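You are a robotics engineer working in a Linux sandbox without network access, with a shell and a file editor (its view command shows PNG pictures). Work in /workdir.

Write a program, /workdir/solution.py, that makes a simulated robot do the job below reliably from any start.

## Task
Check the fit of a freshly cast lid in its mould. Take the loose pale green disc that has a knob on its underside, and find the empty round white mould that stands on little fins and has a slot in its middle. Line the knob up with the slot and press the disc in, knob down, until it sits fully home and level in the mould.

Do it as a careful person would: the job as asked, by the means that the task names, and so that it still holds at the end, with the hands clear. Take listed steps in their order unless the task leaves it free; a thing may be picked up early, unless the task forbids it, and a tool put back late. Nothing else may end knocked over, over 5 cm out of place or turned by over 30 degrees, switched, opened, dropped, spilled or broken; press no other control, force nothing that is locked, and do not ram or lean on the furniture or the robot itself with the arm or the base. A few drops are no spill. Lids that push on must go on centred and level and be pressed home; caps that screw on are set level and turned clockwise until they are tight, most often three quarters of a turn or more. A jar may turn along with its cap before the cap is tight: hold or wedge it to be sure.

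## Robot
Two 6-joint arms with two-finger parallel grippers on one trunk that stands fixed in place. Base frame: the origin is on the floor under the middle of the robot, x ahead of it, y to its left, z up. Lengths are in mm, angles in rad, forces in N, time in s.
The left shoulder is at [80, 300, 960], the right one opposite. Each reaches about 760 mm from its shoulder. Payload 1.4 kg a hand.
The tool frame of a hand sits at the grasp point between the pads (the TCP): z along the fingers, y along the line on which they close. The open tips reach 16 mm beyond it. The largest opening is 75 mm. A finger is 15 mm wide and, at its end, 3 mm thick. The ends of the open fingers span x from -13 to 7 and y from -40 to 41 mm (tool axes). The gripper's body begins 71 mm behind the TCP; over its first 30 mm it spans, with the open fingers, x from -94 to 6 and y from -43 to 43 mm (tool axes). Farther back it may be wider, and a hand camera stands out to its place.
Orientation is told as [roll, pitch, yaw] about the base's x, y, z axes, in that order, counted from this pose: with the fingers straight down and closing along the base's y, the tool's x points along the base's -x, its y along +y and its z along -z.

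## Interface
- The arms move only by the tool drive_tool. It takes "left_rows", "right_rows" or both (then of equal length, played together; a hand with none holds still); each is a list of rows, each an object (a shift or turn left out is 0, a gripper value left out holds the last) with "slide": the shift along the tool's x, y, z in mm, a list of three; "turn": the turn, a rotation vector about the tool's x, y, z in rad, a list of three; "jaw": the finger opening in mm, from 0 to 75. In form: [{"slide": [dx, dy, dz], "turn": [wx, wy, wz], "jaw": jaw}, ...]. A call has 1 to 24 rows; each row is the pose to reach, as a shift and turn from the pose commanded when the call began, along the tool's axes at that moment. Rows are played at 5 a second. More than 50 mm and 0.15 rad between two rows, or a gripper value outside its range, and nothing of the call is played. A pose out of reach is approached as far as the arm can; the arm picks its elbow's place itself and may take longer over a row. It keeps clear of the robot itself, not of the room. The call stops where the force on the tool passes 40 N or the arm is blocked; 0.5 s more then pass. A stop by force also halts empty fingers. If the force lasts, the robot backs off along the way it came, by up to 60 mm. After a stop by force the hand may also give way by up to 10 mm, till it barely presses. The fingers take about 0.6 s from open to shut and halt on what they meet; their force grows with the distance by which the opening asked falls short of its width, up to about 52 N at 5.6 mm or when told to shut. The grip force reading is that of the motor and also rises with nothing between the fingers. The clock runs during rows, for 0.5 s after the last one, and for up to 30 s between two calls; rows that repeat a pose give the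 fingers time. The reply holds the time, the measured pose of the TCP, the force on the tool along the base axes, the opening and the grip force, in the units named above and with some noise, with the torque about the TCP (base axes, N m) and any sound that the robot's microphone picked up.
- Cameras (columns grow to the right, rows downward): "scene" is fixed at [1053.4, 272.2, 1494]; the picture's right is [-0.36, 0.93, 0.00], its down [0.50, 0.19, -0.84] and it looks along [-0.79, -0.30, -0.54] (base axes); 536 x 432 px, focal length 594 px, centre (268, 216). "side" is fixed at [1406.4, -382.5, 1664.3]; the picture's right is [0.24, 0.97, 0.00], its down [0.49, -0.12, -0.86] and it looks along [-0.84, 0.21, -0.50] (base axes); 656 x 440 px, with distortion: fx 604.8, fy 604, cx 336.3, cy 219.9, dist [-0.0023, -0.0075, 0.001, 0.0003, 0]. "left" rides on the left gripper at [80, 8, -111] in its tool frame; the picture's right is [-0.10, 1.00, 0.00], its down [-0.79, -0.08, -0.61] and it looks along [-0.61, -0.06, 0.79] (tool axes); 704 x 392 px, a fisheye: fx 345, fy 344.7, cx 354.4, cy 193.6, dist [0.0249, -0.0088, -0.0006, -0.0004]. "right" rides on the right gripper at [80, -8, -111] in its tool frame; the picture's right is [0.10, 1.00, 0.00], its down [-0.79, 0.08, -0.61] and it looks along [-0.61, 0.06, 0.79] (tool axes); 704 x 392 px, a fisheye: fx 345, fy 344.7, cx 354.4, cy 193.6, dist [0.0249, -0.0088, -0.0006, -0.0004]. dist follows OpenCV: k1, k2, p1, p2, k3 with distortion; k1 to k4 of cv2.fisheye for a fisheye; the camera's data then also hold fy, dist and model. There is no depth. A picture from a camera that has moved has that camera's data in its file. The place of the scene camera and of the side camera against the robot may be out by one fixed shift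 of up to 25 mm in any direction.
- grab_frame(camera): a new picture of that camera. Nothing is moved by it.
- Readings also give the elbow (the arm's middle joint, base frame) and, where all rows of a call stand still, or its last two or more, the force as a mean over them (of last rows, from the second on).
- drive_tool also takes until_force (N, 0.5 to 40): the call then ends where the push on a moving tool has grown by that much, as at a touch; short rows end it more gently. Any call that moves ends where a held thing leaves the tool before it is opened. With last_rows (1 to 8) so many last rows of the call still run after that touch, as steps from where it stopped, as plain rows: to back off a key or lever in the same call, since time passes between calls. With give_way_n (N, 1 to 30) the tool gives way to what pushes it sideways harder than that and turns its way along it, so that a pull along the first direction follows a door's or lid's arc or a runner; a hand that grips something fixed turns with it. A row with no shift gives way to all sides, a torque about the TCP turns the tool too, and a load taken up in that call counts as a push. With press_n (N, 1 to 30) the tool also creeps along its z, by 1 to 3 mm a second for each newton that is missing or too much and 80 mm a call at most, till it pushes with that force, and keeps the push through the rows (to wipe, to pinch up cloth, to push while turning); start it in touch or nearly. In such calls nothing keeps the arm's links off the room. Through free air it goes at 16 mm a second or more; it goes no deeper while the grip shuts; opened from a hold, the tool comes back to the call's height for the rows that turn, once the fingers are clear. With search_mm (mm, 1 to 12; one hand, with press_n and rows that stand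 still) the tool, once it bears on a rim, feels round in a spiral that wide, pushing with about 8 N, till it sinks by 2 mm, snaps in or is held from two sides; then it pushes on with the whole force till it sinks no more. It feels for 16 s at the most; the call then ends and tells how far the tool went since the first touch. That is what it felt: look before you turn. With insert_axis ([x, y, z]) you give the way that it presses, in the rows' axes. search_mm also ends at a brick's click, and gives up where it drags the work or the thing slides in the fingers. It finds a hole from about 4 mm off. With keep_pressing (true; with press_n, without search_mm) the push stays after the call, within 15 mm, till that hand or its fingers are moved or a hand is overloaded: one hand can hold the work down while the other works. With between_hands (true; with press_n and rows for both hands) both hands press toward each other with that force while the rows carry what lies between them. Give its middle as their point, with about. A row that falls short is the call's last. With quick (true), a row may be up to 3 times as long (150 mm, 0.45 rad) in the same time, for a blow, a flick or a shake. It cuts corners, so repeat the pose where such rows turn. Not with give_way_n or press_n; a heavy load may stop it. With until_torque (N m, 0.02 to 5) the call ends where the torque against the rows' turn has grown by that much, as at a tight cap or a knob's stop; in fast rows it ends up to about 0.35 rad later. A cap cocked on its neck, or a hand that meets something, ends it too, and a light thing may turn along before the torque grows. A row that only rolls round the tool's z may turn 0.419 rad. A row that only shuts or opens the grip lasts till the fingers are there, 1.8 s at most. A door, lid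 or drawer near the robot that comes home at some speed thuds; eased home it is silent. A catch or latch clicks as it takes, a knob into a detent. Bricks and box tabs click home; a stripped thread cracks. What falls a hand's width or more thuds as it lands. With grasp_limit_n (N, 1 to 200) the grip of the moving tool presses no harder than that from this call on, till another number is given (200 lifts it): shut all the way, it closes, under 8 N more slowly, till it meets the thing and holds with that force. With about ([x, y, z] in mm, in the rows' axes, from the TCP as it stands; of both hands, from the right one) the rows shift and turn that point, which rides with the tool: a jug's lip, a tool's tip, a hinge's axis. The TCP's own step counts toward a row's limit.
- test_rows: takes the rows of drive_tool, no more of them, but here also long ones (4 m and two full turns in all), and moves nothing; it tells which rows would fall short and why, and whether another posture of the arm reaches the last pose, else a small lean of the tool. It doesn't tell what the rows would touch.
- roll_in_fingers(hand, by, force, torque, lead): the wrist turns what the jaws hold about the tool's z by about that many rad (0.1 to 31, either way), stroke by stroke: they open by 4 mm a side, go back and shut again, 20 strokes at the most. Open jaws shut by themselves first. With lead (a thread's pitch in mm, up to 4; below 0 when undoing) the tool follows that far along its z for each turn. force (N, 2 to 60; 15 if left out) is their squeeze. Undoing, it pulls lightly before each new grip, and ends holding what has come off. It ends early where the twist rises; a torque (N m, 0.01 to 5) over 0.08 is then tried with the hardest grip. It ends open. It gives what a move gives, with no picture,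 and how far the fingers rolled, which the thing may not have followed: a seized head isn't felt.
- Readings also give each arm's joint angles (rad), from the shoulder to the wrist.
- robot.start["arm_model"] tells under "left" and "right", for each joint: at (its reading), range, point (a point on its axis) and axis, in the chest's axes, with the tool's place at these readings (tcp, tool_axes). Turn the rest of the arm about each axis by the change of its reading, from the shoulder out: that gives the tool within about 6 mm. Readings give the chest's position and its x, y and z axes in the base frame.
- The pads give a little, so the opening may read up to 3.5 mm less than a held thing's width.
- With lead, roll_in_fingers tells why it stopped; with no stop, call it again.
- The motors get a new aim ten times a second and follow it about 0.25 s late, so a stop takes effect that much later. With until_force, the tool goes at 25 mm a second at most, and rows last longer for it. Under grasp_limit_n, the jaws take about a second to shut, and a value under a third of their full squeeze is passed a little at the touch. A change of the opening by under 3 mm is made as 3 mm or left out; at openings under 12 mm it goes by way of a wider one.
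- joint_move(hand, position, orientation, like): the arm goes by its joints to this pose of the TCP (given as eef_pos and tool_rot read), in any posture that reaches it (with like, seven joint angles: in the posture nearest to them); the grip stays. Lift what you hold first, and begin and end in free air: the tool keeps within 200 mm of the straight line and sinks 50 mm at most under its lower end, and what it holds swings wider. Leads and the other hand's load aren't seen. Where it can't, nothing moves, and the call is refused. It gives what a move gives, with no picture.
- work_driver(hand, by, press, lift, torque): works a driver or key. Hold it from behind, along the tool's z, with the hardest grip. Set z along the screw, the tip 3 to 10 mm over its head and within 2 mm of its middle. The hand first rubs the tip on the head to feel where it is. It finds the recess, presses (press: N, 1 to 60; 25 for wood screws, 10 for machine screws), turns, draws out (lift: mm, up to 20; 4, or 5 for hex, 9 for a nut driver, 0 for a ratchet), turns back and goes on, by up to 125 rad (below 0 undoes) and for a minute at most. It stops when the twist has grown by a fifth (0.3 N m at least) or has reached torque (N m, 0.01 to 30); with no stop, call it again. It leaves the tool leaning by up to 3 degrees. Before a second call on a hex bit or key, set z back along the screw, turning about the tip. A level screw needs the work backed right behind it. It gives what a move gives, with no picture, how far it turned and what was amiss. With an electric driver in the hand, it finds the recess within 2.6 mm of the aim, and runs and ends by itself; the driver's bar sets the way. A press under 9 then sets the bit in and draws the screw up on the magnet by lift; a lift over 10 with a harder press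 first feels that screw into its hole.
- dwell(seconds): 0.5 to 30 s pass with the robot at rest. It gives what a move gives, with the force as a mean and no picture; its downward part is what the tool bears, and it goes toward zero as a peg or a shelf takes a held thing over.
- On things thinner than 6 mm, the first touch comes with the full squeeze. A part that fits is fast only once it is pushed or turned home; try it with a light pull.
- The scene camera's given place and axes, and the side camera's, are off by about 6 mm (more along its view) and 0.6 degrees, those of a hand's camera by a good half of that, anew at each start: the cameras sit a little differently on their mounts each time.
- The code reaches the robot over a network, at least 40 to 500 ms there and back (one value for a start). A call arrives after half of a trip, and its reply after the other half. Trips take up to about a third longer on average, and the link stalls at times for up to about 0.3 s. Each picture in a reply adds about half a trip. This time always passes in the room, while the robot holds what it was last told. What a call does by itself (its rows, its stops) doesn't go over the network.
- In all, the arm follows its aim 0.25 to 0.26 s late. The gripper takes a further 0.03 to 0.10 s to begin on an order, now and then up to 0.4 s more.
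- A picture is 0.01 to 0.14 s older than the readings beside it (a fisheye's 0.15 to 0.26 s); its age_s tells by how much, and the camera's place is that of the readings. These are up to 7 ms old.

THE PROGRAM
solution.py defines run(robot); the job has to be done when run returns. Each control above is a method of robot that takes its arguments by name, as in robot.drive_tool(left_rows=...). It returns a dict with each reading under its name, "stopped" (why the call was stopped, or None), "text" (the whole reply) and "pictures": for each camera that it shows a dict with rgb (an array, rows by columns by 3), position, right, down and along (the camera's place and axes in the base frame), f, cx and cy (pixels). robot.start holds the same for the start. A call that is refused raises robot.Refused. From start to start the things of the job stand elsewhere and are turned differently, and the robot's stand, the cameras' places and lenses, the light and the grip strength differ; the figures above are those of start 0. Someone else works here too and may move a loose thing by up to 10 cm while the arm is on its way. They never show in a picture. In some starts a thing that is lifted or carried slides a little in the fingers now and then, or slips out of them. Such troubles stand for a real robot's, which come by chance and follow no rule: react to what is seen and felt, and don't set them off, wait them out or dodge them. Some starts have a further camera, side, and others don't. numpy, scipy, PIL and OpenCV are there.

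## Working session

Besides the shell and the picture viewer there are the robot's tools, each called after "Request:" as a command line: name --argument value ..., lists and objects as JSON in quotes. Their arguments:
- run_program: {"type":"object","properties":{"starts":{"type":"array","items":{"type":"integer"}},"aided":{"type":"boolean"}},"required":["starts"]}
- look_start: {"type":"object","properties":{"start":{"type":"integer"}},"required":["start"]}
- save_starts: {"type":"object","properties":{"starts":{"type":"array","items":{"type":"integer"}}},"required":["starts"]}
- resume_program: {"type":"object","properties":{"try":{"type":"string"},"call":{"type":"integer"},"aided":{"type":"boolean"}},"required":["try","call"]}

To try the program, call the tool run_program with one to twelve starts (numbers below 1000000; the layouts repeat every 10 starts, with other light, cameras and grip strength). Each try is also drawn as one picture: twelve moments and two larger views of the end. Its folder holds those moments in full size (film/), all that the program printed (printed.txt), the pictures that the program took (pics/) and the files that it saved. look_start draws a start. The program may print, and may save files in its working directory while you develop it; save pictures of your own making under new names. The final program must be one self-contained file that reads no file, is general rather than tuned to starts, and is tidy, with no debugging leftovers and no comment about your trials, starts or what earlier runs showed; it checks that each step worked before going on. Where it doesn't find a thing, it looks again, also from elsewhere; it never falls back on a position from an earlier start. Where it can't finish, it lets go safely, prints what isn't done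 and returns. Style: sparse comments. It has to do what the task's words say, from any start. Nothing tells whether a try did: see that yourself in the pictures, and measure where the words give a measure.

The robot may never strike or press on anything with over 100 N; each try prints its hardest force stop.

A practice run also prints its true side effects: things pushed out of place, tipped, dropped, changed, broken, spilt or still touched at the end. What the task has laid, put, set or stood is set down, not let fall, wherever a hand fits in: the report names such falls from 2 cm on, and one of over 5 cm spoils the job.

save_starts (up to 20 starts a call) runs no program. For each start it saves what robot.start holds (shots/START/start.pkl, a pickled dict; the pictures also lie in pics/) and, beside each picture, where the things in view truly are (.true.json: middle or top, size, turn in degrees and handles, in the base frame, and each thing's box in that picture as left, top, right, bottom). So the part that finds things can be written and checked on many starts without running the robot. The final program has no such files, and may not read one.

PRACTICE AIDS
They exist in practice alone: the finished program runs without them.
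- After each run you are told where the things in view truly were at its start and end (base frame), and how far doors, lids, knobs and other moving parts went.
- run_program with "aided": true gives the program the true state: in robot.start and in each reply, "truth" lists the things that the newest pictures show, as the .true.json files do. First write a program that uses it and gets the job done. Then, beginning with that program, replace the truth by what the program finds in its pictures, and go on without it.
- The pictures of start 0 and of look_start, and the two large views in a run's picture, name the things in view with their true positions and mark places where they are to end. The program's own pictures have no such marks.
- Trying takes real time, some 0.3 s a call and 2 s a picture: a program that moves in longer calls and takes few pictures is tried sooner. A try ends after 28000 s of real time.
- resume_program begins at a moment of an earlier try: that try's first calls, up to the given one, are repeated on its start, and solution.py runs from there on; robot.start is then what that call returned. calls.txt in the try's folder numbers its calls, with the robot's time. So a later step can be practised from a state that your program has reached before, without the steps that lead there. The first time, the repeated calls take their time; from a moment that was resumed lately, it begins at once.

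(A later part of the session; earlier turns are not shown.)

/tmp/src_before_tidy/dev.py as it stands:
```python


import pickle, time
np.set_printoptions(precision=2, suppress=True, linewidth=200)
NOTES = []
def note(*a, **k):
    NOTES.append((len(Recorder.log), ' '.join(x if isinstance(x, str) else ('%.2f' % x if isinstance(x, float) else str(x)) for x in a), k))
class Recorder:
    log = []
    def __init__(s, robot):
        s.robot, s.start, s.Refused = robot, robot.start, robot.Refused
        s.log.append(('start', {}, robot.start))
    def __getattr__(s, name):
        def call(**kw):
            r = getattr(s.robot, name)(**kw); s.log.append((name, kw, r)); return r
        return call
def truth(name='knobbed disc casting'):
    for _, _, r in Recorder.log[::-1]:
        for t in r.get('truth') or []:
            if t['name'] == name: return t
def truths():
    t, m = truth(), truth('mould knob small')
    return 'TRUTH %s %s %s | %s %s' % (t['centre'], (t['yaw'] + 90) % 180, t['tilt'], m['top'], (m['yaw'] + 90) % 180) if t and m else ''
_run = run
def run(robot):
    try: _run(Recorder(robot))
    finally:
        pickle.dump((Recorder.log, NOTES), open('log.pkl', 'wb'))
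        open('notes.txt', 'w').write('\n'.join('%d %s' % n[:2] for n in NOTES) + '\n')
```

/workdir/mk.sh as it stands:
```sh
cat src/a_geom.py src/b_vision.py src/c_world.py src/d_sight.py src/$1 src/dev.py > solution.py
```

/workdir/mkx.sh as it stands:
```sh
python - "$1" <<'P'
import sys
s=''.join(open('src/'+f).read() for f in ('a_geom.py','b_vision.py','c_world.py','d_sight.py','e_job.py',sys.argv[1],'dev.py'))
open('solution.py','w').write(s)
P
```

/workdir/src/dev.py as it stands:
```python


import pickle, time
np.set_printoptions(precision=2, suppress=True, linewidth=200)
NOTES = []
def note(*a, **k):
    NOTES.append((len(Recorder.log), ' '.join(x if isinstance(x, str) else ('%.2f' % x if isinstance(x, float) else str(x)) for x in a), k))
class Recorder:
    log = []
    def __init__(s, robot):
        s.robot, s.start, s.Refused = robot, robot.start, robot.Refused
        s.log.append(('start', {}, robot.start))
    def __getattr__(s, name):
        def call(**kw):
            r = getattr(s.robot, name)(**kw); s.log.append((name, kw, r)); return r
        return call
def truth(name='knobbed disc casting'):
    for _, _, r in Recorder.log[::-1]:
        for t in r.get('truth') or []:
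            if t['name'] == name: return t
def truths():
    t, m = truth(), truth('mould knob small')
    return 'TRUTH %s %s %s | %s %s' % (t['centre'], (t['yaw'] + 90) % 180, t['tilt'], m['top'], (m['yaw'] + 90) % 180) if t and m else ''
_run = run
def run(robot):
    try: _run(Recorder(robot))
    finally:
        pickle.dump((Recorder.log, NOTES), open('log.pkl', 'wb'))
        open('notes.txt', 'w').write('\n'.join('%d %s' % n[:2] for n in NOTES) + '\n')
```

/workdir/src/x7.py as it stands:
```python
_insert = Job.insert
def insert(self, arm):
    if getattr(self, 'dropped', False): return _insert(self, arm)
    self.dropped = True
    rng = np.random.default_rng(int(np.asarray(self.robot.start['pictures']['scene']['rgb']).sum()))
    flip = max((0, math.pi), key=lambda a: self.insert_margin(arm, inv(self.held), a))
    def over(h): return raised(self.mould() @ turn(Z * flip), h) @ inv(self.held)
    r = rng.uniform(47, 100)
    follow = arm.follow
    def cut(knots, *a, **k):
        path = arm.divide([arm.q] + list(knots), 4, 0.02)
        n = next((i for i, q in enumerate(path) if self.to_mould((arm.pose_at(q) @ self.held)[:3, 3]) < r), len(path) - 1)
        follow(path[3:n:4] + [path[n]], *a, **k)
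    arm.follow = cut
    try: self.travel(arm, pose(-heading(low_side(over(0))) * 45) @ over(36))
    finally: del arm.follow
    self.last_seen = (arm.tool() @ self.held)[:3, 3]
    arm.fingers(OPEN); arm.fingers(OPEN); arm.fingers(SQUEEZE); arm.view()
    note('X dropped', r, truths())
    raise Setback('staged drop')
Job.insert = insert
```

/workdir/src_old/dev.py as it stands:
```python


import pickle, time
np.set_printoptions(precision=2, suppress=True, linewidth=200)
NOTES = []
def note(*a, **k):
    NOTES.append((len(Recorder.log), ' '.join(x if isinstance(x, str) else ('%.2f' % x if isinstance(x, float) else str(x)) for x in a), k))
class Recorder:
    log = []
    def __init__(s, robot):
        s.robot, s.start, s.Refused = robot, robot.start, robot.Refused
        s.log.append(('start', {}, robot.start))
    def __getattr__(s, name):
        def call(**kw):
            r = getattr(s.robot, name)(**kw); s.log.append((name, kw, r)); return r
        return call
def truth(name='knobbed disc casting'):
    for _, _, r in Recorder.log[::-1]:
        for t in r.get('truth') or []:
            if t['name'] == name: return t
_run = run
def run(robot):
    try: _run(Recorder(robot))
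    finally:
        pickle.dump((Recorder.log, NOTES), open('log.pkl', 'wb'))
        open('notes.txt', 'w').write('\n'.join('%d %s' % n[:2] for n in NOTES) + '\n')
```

Request:
resume_program --try "024_start7514" --call 117 --aided true

```text
start 7514: the program ran to its end; ended at 716 s after 193 calls; force stops 0; side effects: none; picture: runs/026_start7514/film.png
truly, at the start (base frame, mm): knobbed disc casting middle [544.0, -61.0, 913.0], turned -62.0 degrees; mould knob small top [593.0, 141.0, 930.0], turned -90.0 degrees; small finned lid mould middle [593.0, 141.0, 917.0], turned -90.0 degrees; mould drawer middle [553.0, 290.0, 775.0], slid to 0.0 (shut 0.0, open 360.0); thank-you card middle [655.0, 275.0, 900.0], turned -96.0 degrees; ink pad middle [649.0, 405.0, 907.0], turned -90.0 degrees; vibrator switch middle [625.0, -570.0, 929.0], turned to -0.0 degrees (shut 0.0, open 50.0); vibration dial middle [627.0, -622.0, 934.0], turned to 0.0 degrees (shut 0.0, open 120.0); finishing drawer middle [553.0, -290.0, 775.0], slid to 0.0 (shut 0.0, open 360.0); ink pad lid middle [722.0, 405.0, 903.0], turned to 180.0 degrees (shut 0.0, open 180.0)
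truly, at the end (base frame, mm): knobbed disc casting middle [593.0, 141.0, 922.0], turned -88.0 degrees; mould knob small top [593.0, 141.0, 930.0], turned -90.0 degrees; small finned lid mould middle [593.0, 141.0, 917.0], turned -90.0 degrees; mould drawer middle [553.0, 290.0, 775.0], slid to 0.0 (shut 0.0, open 360.0); finishing drawer middle [553.0, -290.0, 775.0], slid to 0.0 (shut 0.0, open 360.0); thank-you card middle [655.0, 275.0, 900.0], turned -96.0 degrees; ink pad middle [649.0, 405.0, 907.0], turned -90.0 degrees
truly, parts that move: mould drawer slides from 0 (shut) to 360 (open) mm: 0 at the start, 0 to 0 on the way, 0 at the end; vibrator switch turns from 0 (shut) to 50 (open) degrees: -0 at the start, -0 to -0 on the way, -0 at the end; vibration dial turns from 0 (shut) to 120 (open) degrees: 0 at the start, 0 to 0 on the way, 0 at the end; finishing drawer slides from 0 (shut) to 360 (open) mm: 0 at the start, 0 to 0 on the way, 0 at the end; ink pad lid turns from 0 (shut) to 180 (open) degrees: 180 at the start, 180 to 180 on the way, 180 at the end; kitchen scale tare button slides from 0 (shut) to 2 (open) mm: -0 at the start, -0 to -0 on the way, -0 at the end; vibrating plate slides from -2 (shut) to 5 (open) mm: 0 at the start, 0 to 0 on the way, 0 at the end; small candle wick turns from -85 (shut) to 68 (open) degrees: 0 at the start, 0 to 0 on the way, 0 at the end
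Setback: the left arm was stopped: stopped in row 5 (left hand): the held thing left the tool; the commanded pose is now the measured one
Setback: the disc has moved
The disc sits home and level in the mould.
```

```bash
cd /workdir; python3 ev.py 026; grep "option\|SETBACK\|raked\|righted\|stood" runs/026_start7514/notes.txt | cut -c1-200; sh mkx.sh x7.py
```

```text
026_start7514 194 rel 41 slid 47 side 35:SB[ded pose is now the measured one] 53:SB[the disc has moved] 79:stoo(913,0) 183:rele(922,0) 189:rubb
24 option left 27.30 here 5.50 direct -1 stand 24.50 [50. 26.]
24 option right -100000.00 here -355.30 direct -1 stand -14.64 [ 0. -6.]
35 SETBACK the left arm was stopped: stopped in row 5 (left hand): the held thing left the tool; the commanded pose is now the measured one TRUTH [548.0, 46.0, 913.0] 31.0 35 | [593.0, 141.0, 930.0] 0
46 option left 29.80 here 8.63 direct -1 stand 24.50 [295.  26.]
46 option right -100000.00 here -171.27 direct -1 stand -15.28 [ 0. -6.]
53 SETBACK the disc has moved TRUTH [550.0, 50.0, 913.0] 38.0 34 | [593.0, 141.0, 930.0] 0.0
61 option left 30.99 here 10.11 direct -1 stand 24.50 [315.  26.]
61 option right 27.56 here 9.58 direct -1 stand 24.50 [10. 26.]
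79 stood TRUTH [520.0, 28.0, 913.0] 54.0 0 | [593.0, 141.0, 930.0] 0.0
86 option left 56.44 here 15.00 direct 14.44 stand 24.50 [330.  42.]
86 option right 33.50 here 15.00 direct -116.97 stand 24.50 [ 0. 42.]
```

Request:
run_program --starts '[300,301,302,303,304,305,306,307,308,309]' --aided true

```text
start 300: the program ran to its end; ended at 327 s after 148 calls; force stops 0; side effects: none; picture: runs/027_start300/film.png
truly, at the start (base frame, mm): knobbed disc casting middle [475.0, -160.0, 913.0], turned 179.0 degrees; mould knob small top [546.0, 5.0, 930.0], turned 124.0 degrees; ink pad middle [649.0, 305.0, 907.0], turned -90.0 degrees; mould drawer middle [553.0, 190.0, 775.0], slid to 0.0 (shut 0.0, open 360.0); thank-you card middle [655.0, 175.0, 900.0], turned -96.0 degrees; small finned lid mould middle [546.0, 5.0, 917.0], turned 124.0 degrees; finishing drawer middle [553.0, -390.0, 775.0], slid to 0.0 (shut 0.0, open 360.0); gift box lid middle [675.0, 460.0, 910.0], turned -87.0 degrees; ink pad lid middle [722.0, 305.0, 903.0], turned to 180.0 degrees (shut 0.0, open 180.0)
truly, at the end (base frame, mm): knobbed disc casting middle [546.0, 5.0, 922.0], turned 125.0 degrees; mould knob small top [546.0, 5.0, 930.0], turned 124.0 degrees; mould drawer middle [553.0, 190.0, 775.0], slid to 0.0 (shut 0.0, open 360.0); finishing drawer middle [553.0, -390.0, 775.0], slid to 0.0 (shut 0.0, open 360.0); ink pad middle [649.0, 305.0, 907.0], turned -90.0 degrees; small finned lid mould middle [546.0, 5.0, 917.0], turned 124.0 degrees; thank-you card middle [655.0, 175.0, 900.0], turned -96.0 degrees
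truly, parts that move: mould drawer slides from 0 (shut) to 360 (open) mm: 0 at the start, 0 to 0 on the way, 0 at the end; finishing drawer slides from 0 (shut) to 360 (open) mm: 0 at the start, 0 to 0 on the way, 0 at the end; ink pad lid turns from 0 (shut) to 180 (open) degrees: 180 at the start, 180 to 180 on the way, 180 at the end; first pin of the small stand slides from -10 (shut) to 15 (open) mm: 0 at the start, 0 to 0 on the way, 0 at the end; fourth pin of the small stand slides from -10 (shut) to 15 (open) mm: 0 at the start, 0 to 0 on the way, 0 at the end
Setback: staged drop
The disc sits home and level in the mould.

start 301: the program ran to its end; ended at 341 s after 145 calls; force stops 0; side effects: none; picture: runs/027_start301/film.png
truly, at the start (base frame, mm): knobbed disc casting middle [636.0, -148.0, 913.0], turned -138.0 degrees; mould knob small top [552.0, 138.0, 930.0], turned 171.0 degrees; small finned lid mould middle [552.0, 138.0, 917.0], turned 171.0 degrees; mould drawer middle [553.0, 290.0, 775.0], slid to 0.0 (shut 0.0, open 360.0); thank-you card middle [655.0, 275.0, 900.0], turned -96.0 degrees; ink pad middle [649.0, 405.0, 907.0], turned -90.0 degrees; vibrator switch middle [625.0, -570.0, 929.0], turned to -0.0 degrees (shut 0.0, open 50.0); vibration dial middle [627.0, -622.0, 934.0], turned to 0.0 degrees (shut 0.0, open 120.0); finishing drawer middle [553.0, -290.0, 775.0], slid to 0.0 (shut 0.0, open 360.0); ink pad lid middle [722.0, 405.0, 903.0], turned to 180.0 degrees (shut 0.0, open 180.0)
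truly, at the end (base frame, mm): knobbed disc casting middle [552.0, 138.0, 922.0], turned -11.0 degrees; mould knob small top [552.0, 138.0, 930.0], turned 171.0 degrees; small finned lid mould middle [552.0, 138.0, 917.0], turned 171.0 degrees; mould drawer middle [553.0, 290.0, 775.0], slid to 0.0 (shut 0.0, open 360.0); finishing drawer middle [553.0, -290.0, 775.0], slid to 0.0 (shut 0.0, open 360.0); thank-you card middle [655.0, 275.0, 900.0], turned -96.0 degrees; ink pad middle [649.0, 405.0, 907.0], turned -90.0 degrees
truly, parts that move: mould drawer slides from 0 (shut) to 360 (open) mm: 0 at the start, 0 to 0 on the way, 0 at the end; vibrator switch turns from 0 (shut) to 50 (open) degrees: -0 at the start, -0 to -0 on the way, -0 at the end; vibration dial turns from 0 (shut) to 120 (open) degrees: 0 at the start, 0 to 0 on the way, 0 at the end; finishing drawer slides from 0 (shut) to 360 (open) mm: 0 at the start, 0 to 0 on the way, 0 at the end; ink pad lid turns from 0 (shut) to 180 (open) degrees: 180 at the start, 180 to 180 on the way, 180 at the end; vibrating plate slides from -2 (shut) to 5 (open) mm: 0 at the start, 0 to 0 on the way, 0 at the end; small candle wick turns from -85 (shut) to 68 (open) degrees: 0 at the start, 0 to 0 on the way, 0 at the end; fourth pin of the small stand slides from -10 (shut) to 15 (open) mm: 0 at the start, 0 to 0 on the way, 0 at the end
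Setback: staged drop
Setback: the disc has moved
The disc sits home and level in the mould.

start 302: the program ran to its end; ended at 328 s after 131 calls; force stops 0; side effects: none; picture: runs/027_start302/film.png
truly, at the start (base frame, mm): knobbed disc casting middle [587.0, -129.0, 913.0], turned -143.0 degrees; mould knob small top [583.0, 43.0, 930.0], turned -64.0 degrees; vibrator switch middle [625.0, -570.0, 929.0], turned to -0.0 degrees (shut 0.0, open 50.0); vibration dial middle [627.0, -622.0, 934.0], turned to 0.0 degrees (shut 0.0, open 120.0); ink pad middle [649.0, 405.0, 907.0], turned -90.0 degrees; mould drawer middle [553.0, 290.0, 775.0], slid to 0.0 (shut 0.0, open 360.0)
truly, at the end (base frame, mm): knobbed disc casting middle [583.0, 43.0, 922.0], turned -64.0 degrees; mould knob small top [583.0, 43.0, 930.0], turned -64.0 degrees; mould drawer middle [553.0, 290.0, 775.0], slid to 0.0 (shut 0.0, open 360.0); finishing drawer middle [553.0, -290.0, 775.0], slid to 0.0 (shut 0.0, open 360.0); thank-you card middle [655.0, 275.0, 900.0], turned -96.0 degrees; ink pad middle [649.0, 405.0, 907.0], turned -90.0 degrees; small finned lid mould middle [583.0, 43.0, 917.0], turned -64.0 degrees
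truly, parts that move: vibrator switch turns from 0 (shut) to 50 (open) degrees: -0 at the start, -0 to -0 on the way, -0 at the end; vibration dial turns from 0 (shut) to 120 (open) degrees: 0 at the start, 0 to 0 on the way, 0 at the end; mould drawer slides from 0 (shut) to 360 (open) mm: 0 at the start, 0 to 0 on the way, 0 at the end; finishing drawer slides from 0 (shut) to 360 (open) mm: 0 at the start, 0 to 0 on the way, 0 at the end; ink pad lid turns from 0 (shut) to 180 (open) degrees: 180 at the start, 180 to 180 on the way, 180 at the end; large candle wick turns from -85 (shut) to 68 (open) degrees: 0 at the start, 0 to 0 on the way, 0 at the end; fourth pin of the small stand slides from -10 (shut) to 15 (open) mm: 0 at the start, 0 to 0 on the way, 0 at the end; vibrating plate slides from -2 (shut) to 5 (open) mm: 0 at the start, 0 to 0 on the way, 0 at the end
Setback: staged drop
The disc sits home and level in the mould.

start 303: the program ran to its end; ended at 885 s after 378 calls; force stops 0; side effects: none; picture: runs/027_start303/film.png
truly, at the start (base frame, mm): knobbed disc casting middle [561.0, -104.0, 913.0], turned -34.0 degrees; mould knob small top [677.0, 41.0, 930.0], turned -175.0 degrees; finishing drawer middle [703.0, -390.0, 775.0], slid to 0.0 (shut 0.0, open 360.0); mould drawer middle [703.0, 190.0, 775.0], slid to 0.0 (shut 0.0, open 360.0); small finned lid mould middle [677.0, 41.0, 917.0], turned -175.0 degrees; ink pad middle [799.0, 305.0, 907.0], turned -90.0 degrees; thank-you card middle [805.0, 175.0, 900.0], turned -96.0 degrees
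truly, at the end (base frame, mm): knobbed disc casting middle [667.0, 48.0, 922.0], turned 7.0 degrees; mould knob small top [668.0, 47.0, 930.0], turned -172.0 degrees
truly, parts that move: finishing drawer slides from 0 (shut) to 360 (open) mm: 0 at the start, 0 to 0 on the way, 0 at the end; mould drawer slides from 0 (shut) to 360 (open) mm: 0 at the start, 0 to 0 on the way, 0 at the end; ink pad lid turns from 0 (shut) to 180 (open) degrees: 180 at the start, 180 to 180 on the way, 180 at the end; small stand spiral plate turns from -25 (shut) to 40 (open) degrees: 0 at the start, 0 to 0 on the way, 0 at the end; small candle wick turns from -85 (shut) to 68 (open) degrees: 0 at the start, 0 to 0 on the way, 0 at the end; large candle wick turns from -85 (shut) to 68 (open) degrees: 0 at the start, 0 to 0 on the way, 0 at the end; fourth pin of the small stand slides from -10 (shut) to 15 (open) mm: 0 at the start, 0 to 0 on the way, 0 at the end
Setback: staged drop
Setback: the knob didn't find the slot
Setback: the left arm was stopped: stopped in row 11 (left hand): the held thing left the tool; the commanded pose is now the measured one
Setback: the disc doesn't go fully home
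Setback: the disc doesn't go fully home
The disc sits home and level in the mould.

start 304: the program ran to its end; ended at 233 s after 100 calls; force stops 0; side effects: none; picture: runs/027_start304/film.png
truly, at the start (base frame, mm): knobbed disc casting middle [544.0, -61.0, 913.0], turned -62.0 degrees; mould knob small top [593.0, 141.0, 930.0], turned -90.0 degrees; small finned lid mould middle [593.0, 141.0, 917.0], turned -90.0 degrees; mould drawer middle [553.0, 290.0, 775.0], slid to 0.0 (shut 0.0, open 360.0); thank-you card middle [655.0, 275.0, 900.0], turned -96.0 degrees; ink pad middle [649.0, 405.0, 907.0], turned -90.0 degrees; vibrator switch middle [625.0, -570.0, 929.0], turned to -0.0 degrees (shut 0.0, open 50.0); vibration dial middle [627.0, -622.0, 934.0], turned to 0.0 degrees (shut 0.0, open 120.0); finishing drawer middle [553.0, -290.0, 775.0], slid to 0.0 (shut 0.0, open 360.0); ink pad lid middle [722.0, 405.0, 903.0], turned to 180.0 degrees (shut 0.0, open 180.0)
truly, at the end (base frame, mm): knobbed disc casting middle [593.0, 141.0, 922.0], turned -88.0 degrees; mould knob small top [593.0, 141.0, 930.0], turned -90.0 degrees; small finned lid mould middle [593.0, 141.0, 917.0], turned -90.0 degrees; finishing drawer middle [553.0, -290.0, 775.0], slid to 0.0 (shut 0.0, open 360.0); mould drawer middle [553.0, 290.0, 775.0], slid to 0.0 (shut 0.0, open 360.0); thank-you card middle [655.0, 275.0, 900.0], turned -96.0 degrees; ink pad middle [649.0, 405.0, 907.0], turned -90.0 degrees
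truly, parts that move: mould drawer slides from 0 (shut) to 360 (open) mm: 0 at the start, 0 to 0 on the way, 0 at the end; vibrator switch turns from 0 (shut) to 50 (open) degrees: -0 at the start, -0 to -0 on the way, -0 at the end; vibration dial turns from 0 (shut) to 120 (open) degrees: 0 at the start, 0 to 0 on the way, 0 at the end; finishing drawer slides from 0 (shut) to 360 (open) mm: 0 at the start, 0 to 0 on the way, 0 at the end; ink pad lid turns from 0 (shut) to 180 (open) degrees: 180 at the start, 180 to 180 on the way, 180 at the end; small candle wick turns from -85 (shut) to 68 (open) degrees: 0 at the start, 0 to 0 on the way, 0 at the end; fourth pin of the small stand slides from -10 (shut) to 15 (open) mm: 0 at the start, 0 to 0 on the way, 0 at the end; large candle wick turns from -85 (shut) to 68 (open) degrees: 0 at the start, 0 to 0 on the way, 0 at the end
Setback: staged drop
The disc sits home and level in the mould.

start 305: the program ran to its end; ended at 398 s after 176 calls; force stops 0; side effects: none; picture: runs/027_start305/film.png
truly, at the start (base frame, mm): knobbed disc casting middle [559.0, -280.0, 913.0], turned 172.0 degrees; mould knob small top [582.0, 148.0, 930.0], turned -22.0 degrees; finishing drawer middle [603.0, -340.0, 775.0], slid to 0.0 (shut 0.0, open 360.0); small finned lid mould middle [582.0, 148.0, 917.0], turned -22.0 degrees; mould drawer middle [603.0, 240.0, 775.0], slid to 0.0 (shut 0.0, open 360.0); ink pad middle [699.0, 355.0, 907.0], turned -90.0 degrees; thank-you card middle [705.0, 225.0, 900.0], turned -96.0 degrees
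truly, at the end (base frame, mm): knobbed disc casting middle [584.0, 148.0, 922.0], turned -21.0 degrees; mould knob small top [584.0, 149.0, 930.0], turned -21.0 degrees; small finned lid mould middle [584.0, 149.0, 917.0], turned -21.0 degrees; finishing drawer middle [603.0, -340.0, 775.0], slid to 0.0 (shut 0.0, open 360.0); mould drawer middle [603.0, 240.0, 775.0], slid to 0.0 (shut 0.0, open 360.0)
truly, parts that move: finishing drawer slides from 0 (shut) to 360 (open) mm: 0 at the start, 0 to 0 on the way, 0 at the end; mould drawer slides from 0 (shut) to 360 (open) mm: 0 at the start, 0 to 0 on the way, 0 at the end; ink pad lid turns from 0 (shut) to 180 (open) degrees: 180 at the start, 180 to 180 on the way, 180 at the end; fourth pin of the small stand slides from -10 (shut) to 15 (open) mm: 0 at the start, 0 to 0 on the way, 0 at the end; first pin of the small stand slides from -10 (shut) to 15 (open) mm: 0 at the start, 0 to 0 on the way, 0 at the end; vibrator switch turns from 0 (shut) to 50 (open) degrees: -0 at the start, -0 to -0 on the way, -0 at the end; vibrating plate slides from -2 (shut) to 5 (open) mm: 0 at the start, 0 to 0 on the way, 0 at the end; vibration dial turns from 0 (shut) to 120 (open) degrees: 0 at the start, 0 to 0 on the way, 0 at the end
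Setback: the left arm was stopped: stopped in row 11 (left hand): the held thing left the tool; the commanded pose is now the measured one
Setback: the left arm was stopped: stopped in row 10 (left hand): the held thing left the tool; the commanded pose is now the measured one
The disc sits home and level in the mould.

start 306: the program ran to its end; ended at 293 s after 128 calls; force stops 0; side effects: none; picture: runs/027_start306/film.png
truly, at the start (base frame, mm): knobbed disc casting middle [498.0, -103.0, 913.0], turned -79.0 degrees; mould knob small top [598.0, 243.0, 930.0], turned -132.0 degrees; small finned lid mould middle [598.0, 243.0, 917.0], turned -132.0 degrees; mould drawer middle [603.0, 390.0, 775.0], slid to 0.0 (shut 0.0, open 360.0); finishing drawer middle [603.0, -190.0, 775.0], slid to 0.0 (shut 0.0, open 360.0); thank-you card middle [705.0, 375.0, 900.0], turned -96.0 degrees; vibrator switch middle [675.0, -470.0, 929.0], turned to -0.0 degrees (shut 0.0, open 50.0); vibration dial middle [677.0, -522.0, 934.0], turned to 0.0 degrees (shut 0.0, open 120.0); ink pad middle [699.0, 505.0, 907.0], turned -90.0 degrees
truly, at the end (base frame, mm): knobbed disc casting middle [599.0, 243.0, 922.0], turned 47.0 degrees; mould knob small top [598.0, 243.0, 930.0], turned -132.0 degrees; small finned lid mould middle [598.0, 243.0, 917.0], turned -132.0 degrees; finishing drawer middle [603.0, -190.0, 775.0], slid to 0.0 (shut 0.0, open 360.0); mould drawer middle [603.0, 390.0, 775.0], slid to 0.0 (shut 0.0, open 360.0)
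truly, parts that move: mould drawer slides from 0 (shut) to 360 (open) mm: 0 at the start, 0 to 0 on the way, 0 at the end; finishing drawer slides from 0 (shut) to 360 (open) mm: 0 at the start, 0 to 0 on the way, 0 at the end; vibrator switch turns from 0 (shut) to 50 (open) degrees: -0 at the start, -0 to -0 on the way, -0 at the end; vibration dial turns from 0 (shut) to 120 (open) degrees: 0 at the start, 0 to 0 on the way, 0 at the end; ink pad lid turns from 0 (shut) to 180 (open) degrees: 180 at the start, 180 to 180 on the way, 180 at the end; fourth pin of the small stand slides from -10 (shut) to 15 (open) mm: 0 at the start, 0 to 0 on the way, 0 at the end; first pin of the small stand slides from -10 (shut) to 15 (open) mm: 0 at the start, 0 to 0 on the way, 0 at the end; vibrating plate slides from -2 (shut) to 5 (open) mm: 0 at the start, 0 to 0 on the way, 0 at the end
Setback: staged drop
The disc sits home and level in the mould.

start 307: the program ran to its end; ended at 346 s after 135 calls; force stops 0; side effects: none; picture: runs/027_start307/film.png
truly, at the start (base frame, mm): knobbed disc casting middle [604.0, -153.0, 913.0], turned -155.0 degrees; mould knob small top [604.0, 35.0, 930.0], turned 145.0 degrees; finishing drawer middle [603.0, -340.0, 775.0], slid to 0.0 (shut 0.0, open 360.0); mould drawer middle [603.0, 240.0, 775.0], slid to 0.0 (shut 0.0, open 360.0); ink pad middle [699.0, 355.0, 907.0], turned -90.0 degrees; small finned lid mould middle [604.0, 35.0, 917.0], turned 145.0 degrees; thank-you card middle [705.0, 225.0, 900.0], turned -96.0 degrees
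truly, at the end (base frame, mm): knobbed disc casting middle [604.0, 35.0, 922.0], turned 146.0 degrees; mould knob small top [604.0, 35.0, 930.0], turned 145.0 degrees; finishing drawer middle [603.0, -340.0, 775.0], slid to 0.0 (shut 0.0, open 360.0); mould drawer middle [603.0, 240.0, 775.0], slid to 0.0 (shut 0.0, open 360.0); small finned lid mould middle [604.0, 35.0, 917.0], turned 145.0 degrees; ink pad middle [699.0, 355.0, 907.0], turned -90.0 degrees
truly, parts that move: finishing drawer slides from 0 (shut) to 360 (open) mm: 0 at the start, 0 to 0 on the way, 0 at the end; mould drawer slides from 0 (shut) to 360 (open) mm: 0 at the start, 0 to 0 on the way, 0 at the end; ink pad lid turns from 0 (shut) to 180 (open) degrees: 180 at the start, 180 to 180 on the way, 180 at the end; fourth pin of the small stand slides from -10 (shut) to 15 (open) mm: 0 at the start, 0 to 0 on the way, 0 at the end; first pin of the small stand slides from -10 (shut) to 15 (open) mm: 0 at the start, 0 to 0 on the way, 0 at the end; vibrator switch turns from 0 (shut) to 50 (open) degrees: -0 at the start, -0 to -0 on the way, -0 at the end
Setback: staged drop
The disc sits home and level in the mould.

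start 308: the program ran to its end; ended at 333 s after 137 calls; force stops 0; side effects: none; picture: runs/027_start308/film.png
truly, at the start (base frame, mm): knobbed disc casting middle [481.0, -140.0, 913.0], turned 106.0 degrees; mould knob small top [444.0, 51.0, 930.0], turned 73.0 degrees; small finned lid mould middle [444.0, 51.0, 917.0], turned 73.0 degrees; mould drawer middle [553.0, 240.0, 775.0], slid to 0.0 (shut 0.0, open 360.0); ink pad middle [649.0, 355.0, 907.0], turned -90.0 degrees; thank-you card middle [655.0, 225.0, 900.0], turned -96.0 degrees; ink pad lid middle [722.0, 355.0, 903.0], turned to 180.0 degrees (shut 0.0, open 180.0); finishing drawer middle [553.0, -340.0, 775.0], slid to 0.0 (shut 0.0, open 360.0); gift box lid middle [675.0, 510.0, 910.0], turned -87.0 degrees; vibrator switch middle [625.0, -620.0, 929.0], turned to -0.0 degrees (shut 0.0, open 50.0)
truly, at the end (base frame, mm): knobbed disc casting middle [444.0, 51.0, 922.0], turned 72.0 degrees; mould knob small top [444.0, 51.0, 930.0], turned 73.0 degrees; small finned lid mould middle [444.0, 51.0, 917.0], turned 73.0 degrees; mould drawer middle [553.0, 240.0, 775.0], slid to 0.0 (shut 0.0, open 360.0); finishing drawer middle [553.0, -340.0, 775.0], slid to 0.0 (shut 0.0, open 360.0); ink pad middle [649.0, 355.0, 907.0], turned -90.0 degrees; thank-you card middle [655.0, 225.0, 900.0], turned -96.0 degrees
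truly, parts that move: mould drawer slides from 0 (shut) to 360 (open) mm: 0 at the start, 0 to 0 on the way, 0 at the end; ink pad lid turns from 0 (shut) to 180 (open) degrees: 180 at the start, 180 to 180 on the way, 180 at the end; finishing drawer slides from 0 (shut) to 360 (open) mm: 0 at the start, 0 to 0 on the way, 0 at the end; vibrator switch turns from 0 (shut) to 50 (open) degrees: -0 at the start, -0 to -0 on the way, -0 at the end; fourth pin of the small stand slides from -10 (shut) to 15 (open) mm: 0 at the start, 0 to 0 on the way, 0 at the end
Setback: staged drop
The disc sits home and level in the mould.

start 309: the program ran to its end; ended at 481 s after 197 calls; force stops 0; side effects: none; picture: runs/027_start309/film.png
truly, at the start (base frame, mm): knobbed disc casting middle [553.0, -107.0, 913.0], turned 77.0 degrees; mould knob small top [728.0, 65.0, 930.0], turned 82.0 degrees; finishing drawer middle [703.0, -390.0, 775.0], slid to 0.0 (shut 0.0, open 360.0); mould drawer middle [703.0, 190.0, 775.0], slid to 0.0 (shut 0.0, open 360.0); ink pad middle [799.0, 305.0, 907.0], turned -90.0 degrees; small finned lid mould middle [728.0, 65.0, 917.0], turned 82.0 degrees; thank-you card middle [805.0, 175.0, 900.0], turned -96.0 degrees
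truly, at the end (base frame, mm): knobbed disc casting middle [721.0, 66.0, 922.0], turned 83.0 degrees; mould knob small top [722.0, 66.0, 930.0], turned 83.0 degrees
truly, parts that move: finishing drawer slides from 0 (shut) to 360 (open) mm: 0 at the start, 0 to 0 on the way, 0 at the end; mould drawer slides from 0 (shut) to 360 (open) mm: 0 at the start, 0 to 0 on the way, 0 at the end; ink pad lid turns from 0 (shut) to 180 (open) degrees: 180 at the start, 180 to 180 on the way, 180 at the end; small stand spiral plate turns from -25 (shut) to 40 (open) degrees: 0 at the start, 0 to 0 on the way, 0 at the end; small candle wick turns from -85 (shut) to 68 (open) degrees: 0 at the start, 0 to 0 on the way, 0 at the end
Setback: staged drop
The disc sits home and level in the mould.
```

```bash
cd /workdir; sh mk.sh e_job.py; grep "REL" runs/026_start7514/notes.txt | cut -c1-110 | sed 's/TRUTH//; s/\.0,/,/g; s/  */ /g' | awk 'NR<=44'; echo; grep "SETBACK\|X drop\|released\|rubbed\|seated\|returned" runs/027_start303/notes.txt | sed 's/TRUTH//; s/\.0,/,/g; s/  */ /g; s/the left arm was.*measured one/slip/' | cut -c1-120 | awk 'NR<=14 || NR>62'
```

```text
101 REL tip [-38.32 24.12 4.15] [-0.1 -1.27 -0.21] [553, 166, 952.0] 179.0 1 | [593, 141, 93
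103 REL tip [-1.28 1.4 3.44] [ 0.44 0.93 -2.15] [591, 143, 951.0] 179.0 1 | [593, 141, 930.0
105 REL tip [-0.15 2.23 -3.22] [0.58 0.41 2.67] [591, 144, 945.0] 1.0 1 | [593, 141, 930.0] 0.0
107 REL tip [-1.84 0.03 -0.28] [-0.14 0.47 -0.7 ] [590, 142, 948.0] 179.0 1 | [593, 141, 930.0
109 REL tip [-0.78 1.05 -0.95] [0.1 0.24 0.22] [591, 143, 947.0] 179.0 1 | [593, 141, 930.0] 0
111 REL tip [-0.49 0.19 -2.97] [-0.01 0.42 0.25] [590, 142, 945.0] 179.0 1 | [593, 141, 930.0
113 REL tip [-2.65 0.55 -4.88] [-0.35 1. -2.22] [590, 142, 942.0] 179.0 1 | [593, 141, 930.0
115 REL tip [-3.39 0.76 -4.69] [-0.26 1.12 -2.76] [589, 142, 943.0] 179.0 1 | [593, 141, 930.0
117 REL tip [ 0.67 1.13 -5.66] [0.76 0.75 1.2 ] [592, 143, 943.0] 2.0 1 | [593, 141, 930.0] 0.0
119 REL tip [-2.11 1.76 -3.31] [0.44 0.56 1.95] [590, 143, 945.0] 2.0 1 | [593, 141, 930.0] 0.0
121 REL tip [-3.74 2.39 0.28] [0.43 0.4 1.89] [589, 144, 948.0] 2.0 1 | [593, 141, 930.0] 0.0
123 REL tip [-3.06 -0.66 -3.01] [0.02 0.58 1.61] [588, 141, 946.0] 1.0 1 | [593, 141, 930.0] 0.0
125 REL tip [-2.14 1.22 -1.36] [ 0.26 -0.03 1.77] [590, 143, 947.0] 1.0 0 | [593, 141, 930.0] 
127 REL tip [-0.5 -1. -0.31] [-0.53 -0.31 0.24] [592, 141, 948.0] 1.0 0 | [593, 141, 930.0] 
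129 REL tip [-0.92 1.4 -0.55] [ 0.29 -0.24 0.64] [592, 143, 947.0] 1.0 0 | [593, 141, 930.0] 
131 REL tip [-0.94 0.56 -3.37] [ 0.17 -0.3 1.05] [591, 142, 945.0] 1.0 0 | [593, 141, 930.0] 
133 REL tip [-4.2 1.31 -3.66] [0.04 0.13 0.27] [588, 143, 944.0] 1.0 0 | [593, 141, 930.0] 0.0
135 REL tip [-4.39 1.18 -4.99] [-0.13 0.25 0.09] [588, 143, 942.0] 1.0 1 | [593, 141, 929.0] 
137 REL tip [-7.53 2.19 -2.55] [ 0.03 0.24 -0.07] [585, 144, 945.0] 1.0 1 | [593, 141, 930.0] 
139 REL tip [-1.62 1.22 -2.8 ] [ 0.2 0.47 -0.01] [591, 142, 945.0] 1.0 1 | [593, 141, 930.0] 
141 REL tip [-1.05 0.67 -4.7 ] [ 0.01 0.38 -0.89] [592, 142, 943.0] 1.0 1 | [593, 141, 930.0] 
143 REL tip [-2.22 1.2 -0.93] [0.16 0.05 0.54] [589, 143, 945.0] 1.0 1 | [593, 141, 930.0] 0.0
145 REL tip [-1.05 1.02 -2.73] [ 0.18 -0.12 1.31] [591, 142, 945.0] 1.0 0 | [593, 141, 930.0] 
147 REL tip [-1.97 1.02 -4.73] [-0.02 0.1 -0.66] [591, 142, 943.0] 1.0 0 | [593, 141, 930.0] 
149 REL tip [-3.57 1.02 -0.34] [-0.23 -0.17 -1.34] [589, 143, 948.0] 1.0 0 | [593, 141, 930.0] 
151 REL tip [-0.58 2.19 -0.73] [ 0.12 -1.03 -0.86] [592, 144, 947.0] 1.0 1 | [593, 141, 930.0] 
153 REL tip [-1.45 -0.26 -3.08] [-0.6 -0.67 -1.51] [591, 142, 945.0] 1.0 1 | [593, 141, 930.0] 
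155 REL tip [-1.99 1.38 -4.82] [-0.17 -0.49 -1.51] [591, 143, 943.0] 1.0 1 | [593, 141, 930.0] 
157 REL tip [-1.89 1.3 -4.78] [-0.16 -0.58 -1.67] [591, 143, 942.0] 1.0 1 | [593, 141, 929.0] 
159 REL tip [-3.08 1.86 -4.66] [-0.16 -0.48 -1.33] [589, 143, 943.0] 1.0 1 | [593, 141, 930.0] 
161 REL tip [0.5 2.56 2.13] [ 0.08 -0.29 0.82] [593, 144, 950.0] 3.0 0 | [593, 141, 930.0] 0.0
163 REL tip [-1.36 0.72 1.44] [-0.26 0.03 1.67] [592, 142, 949.0] 2.0 0 | [593, 141, 930.0] 
165 REL tip [-0.91 -0.64 -1.41] [-0.58 0.17 1.28] [592, 141, 947.0] 2.0 0 | [593, 141, 930.0] 
167 REL tip [ -4.01 -0.55 -14.68] [-0.52 1.77 1.23] [589, 141, 933.0] 2.0 2 | [593, 141, 930.
169 REL tip [ -3.78 0.05 -17.55] [-0.32 1.99 1.19] [590, 141, 930.0] 2.0 2 | [593, 141, 930.
171 REL tip [ -2.14 -0.22 -17.6 ] [-0.3 1.61 1.21] [591, 141, 930.0] 2.0 2 | [593, 141, 930.
173 REL tip [ -1.84 0.03 -18.54] [-0.25 1.49 1.17] [592, 141, 929.0] 2.0 1 | [593, 141, 930.
175 REL tip [ -2.04 0.05 -19.8 ] [-0.33 1.54 1.16] [591, 141, 928.0] 2.0 2 | [593, 141, 930.
177 REL tip [ -2. 0.05 -20.52] [-0.32 1.59 1.16] [591, 141, 927.0] 2.0 2 | [593, 141, 930.
179 REL tip [ -1.74 0.02 -21.72] [0.15 1.59 1.17] [591, 141, 926.0] 2.0 2 | [593, 141, 930.0] 
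181 REL tip [ -0.23 -0.09 -22.01] [-0.61 1.19 1.26] [593, 141, 926.0] 2.0 1 | [593, 141, 930.

84 X dropped 95.48 [584, -17, 913.0] 73.0 0 | [632, 59, 930.0] 94.0
84 SETBACK staged drop [584, -17, 913.0] 73.0 0 | [632, 59, 930.0] 94.0
177 SETBACK the knob didn't find the slot [630, 61, 947.0] 106.0 0 | [631, 60, 930.0] 98.0
210 SETBACK slip [633, 66, 938.0] 98.0 18 | [631, 60, 930.0] 98.0
242 seated 0.75 0.85 [ 0.81 -0.47 2.87] 4.62 -89.20
244 seated 0.64 0.90 [ 0.5 -0.37 3.15] 4.38 -79.84
246 rubbed [ -6.7 -18.37 -0.99] [-4.1, 3.2, 1.9] [631, 62, 925.0] 98.0 5 | [631, 60, 930.0] 98.0
250 seated 0.72 0.87 [ 0.91 -0.52 3.21] 5.03 -94.74
252 seated 0.63 0.89 [ 0.53 -0.39 3.03] 4.49 -79.71
254 rubbed [ -6.07 -19.62 -1.73] [-3.1, 1.8, 1.7] [631, 62, 925.0] 98.0 5 | [631, 60, 930.0] 98.0
258 seated 0.76 0.85 [ 0.95 -0.53 3. ] 4.69 -92.20
260 seated 0.64 0.89 [ 0.41 -0.3 3.06] 4.31 -79.39
262 rubbed [ -8.05 -19.08 -1.01] [-4.2, 1.9, 2.2] [631, 62, 925.0] 98.0 5 | [631, 60, 930.0] 98.0
266 seated 0.73 0.84 [ 0.87 -0.5 2.83] 4.64 -91.55
```

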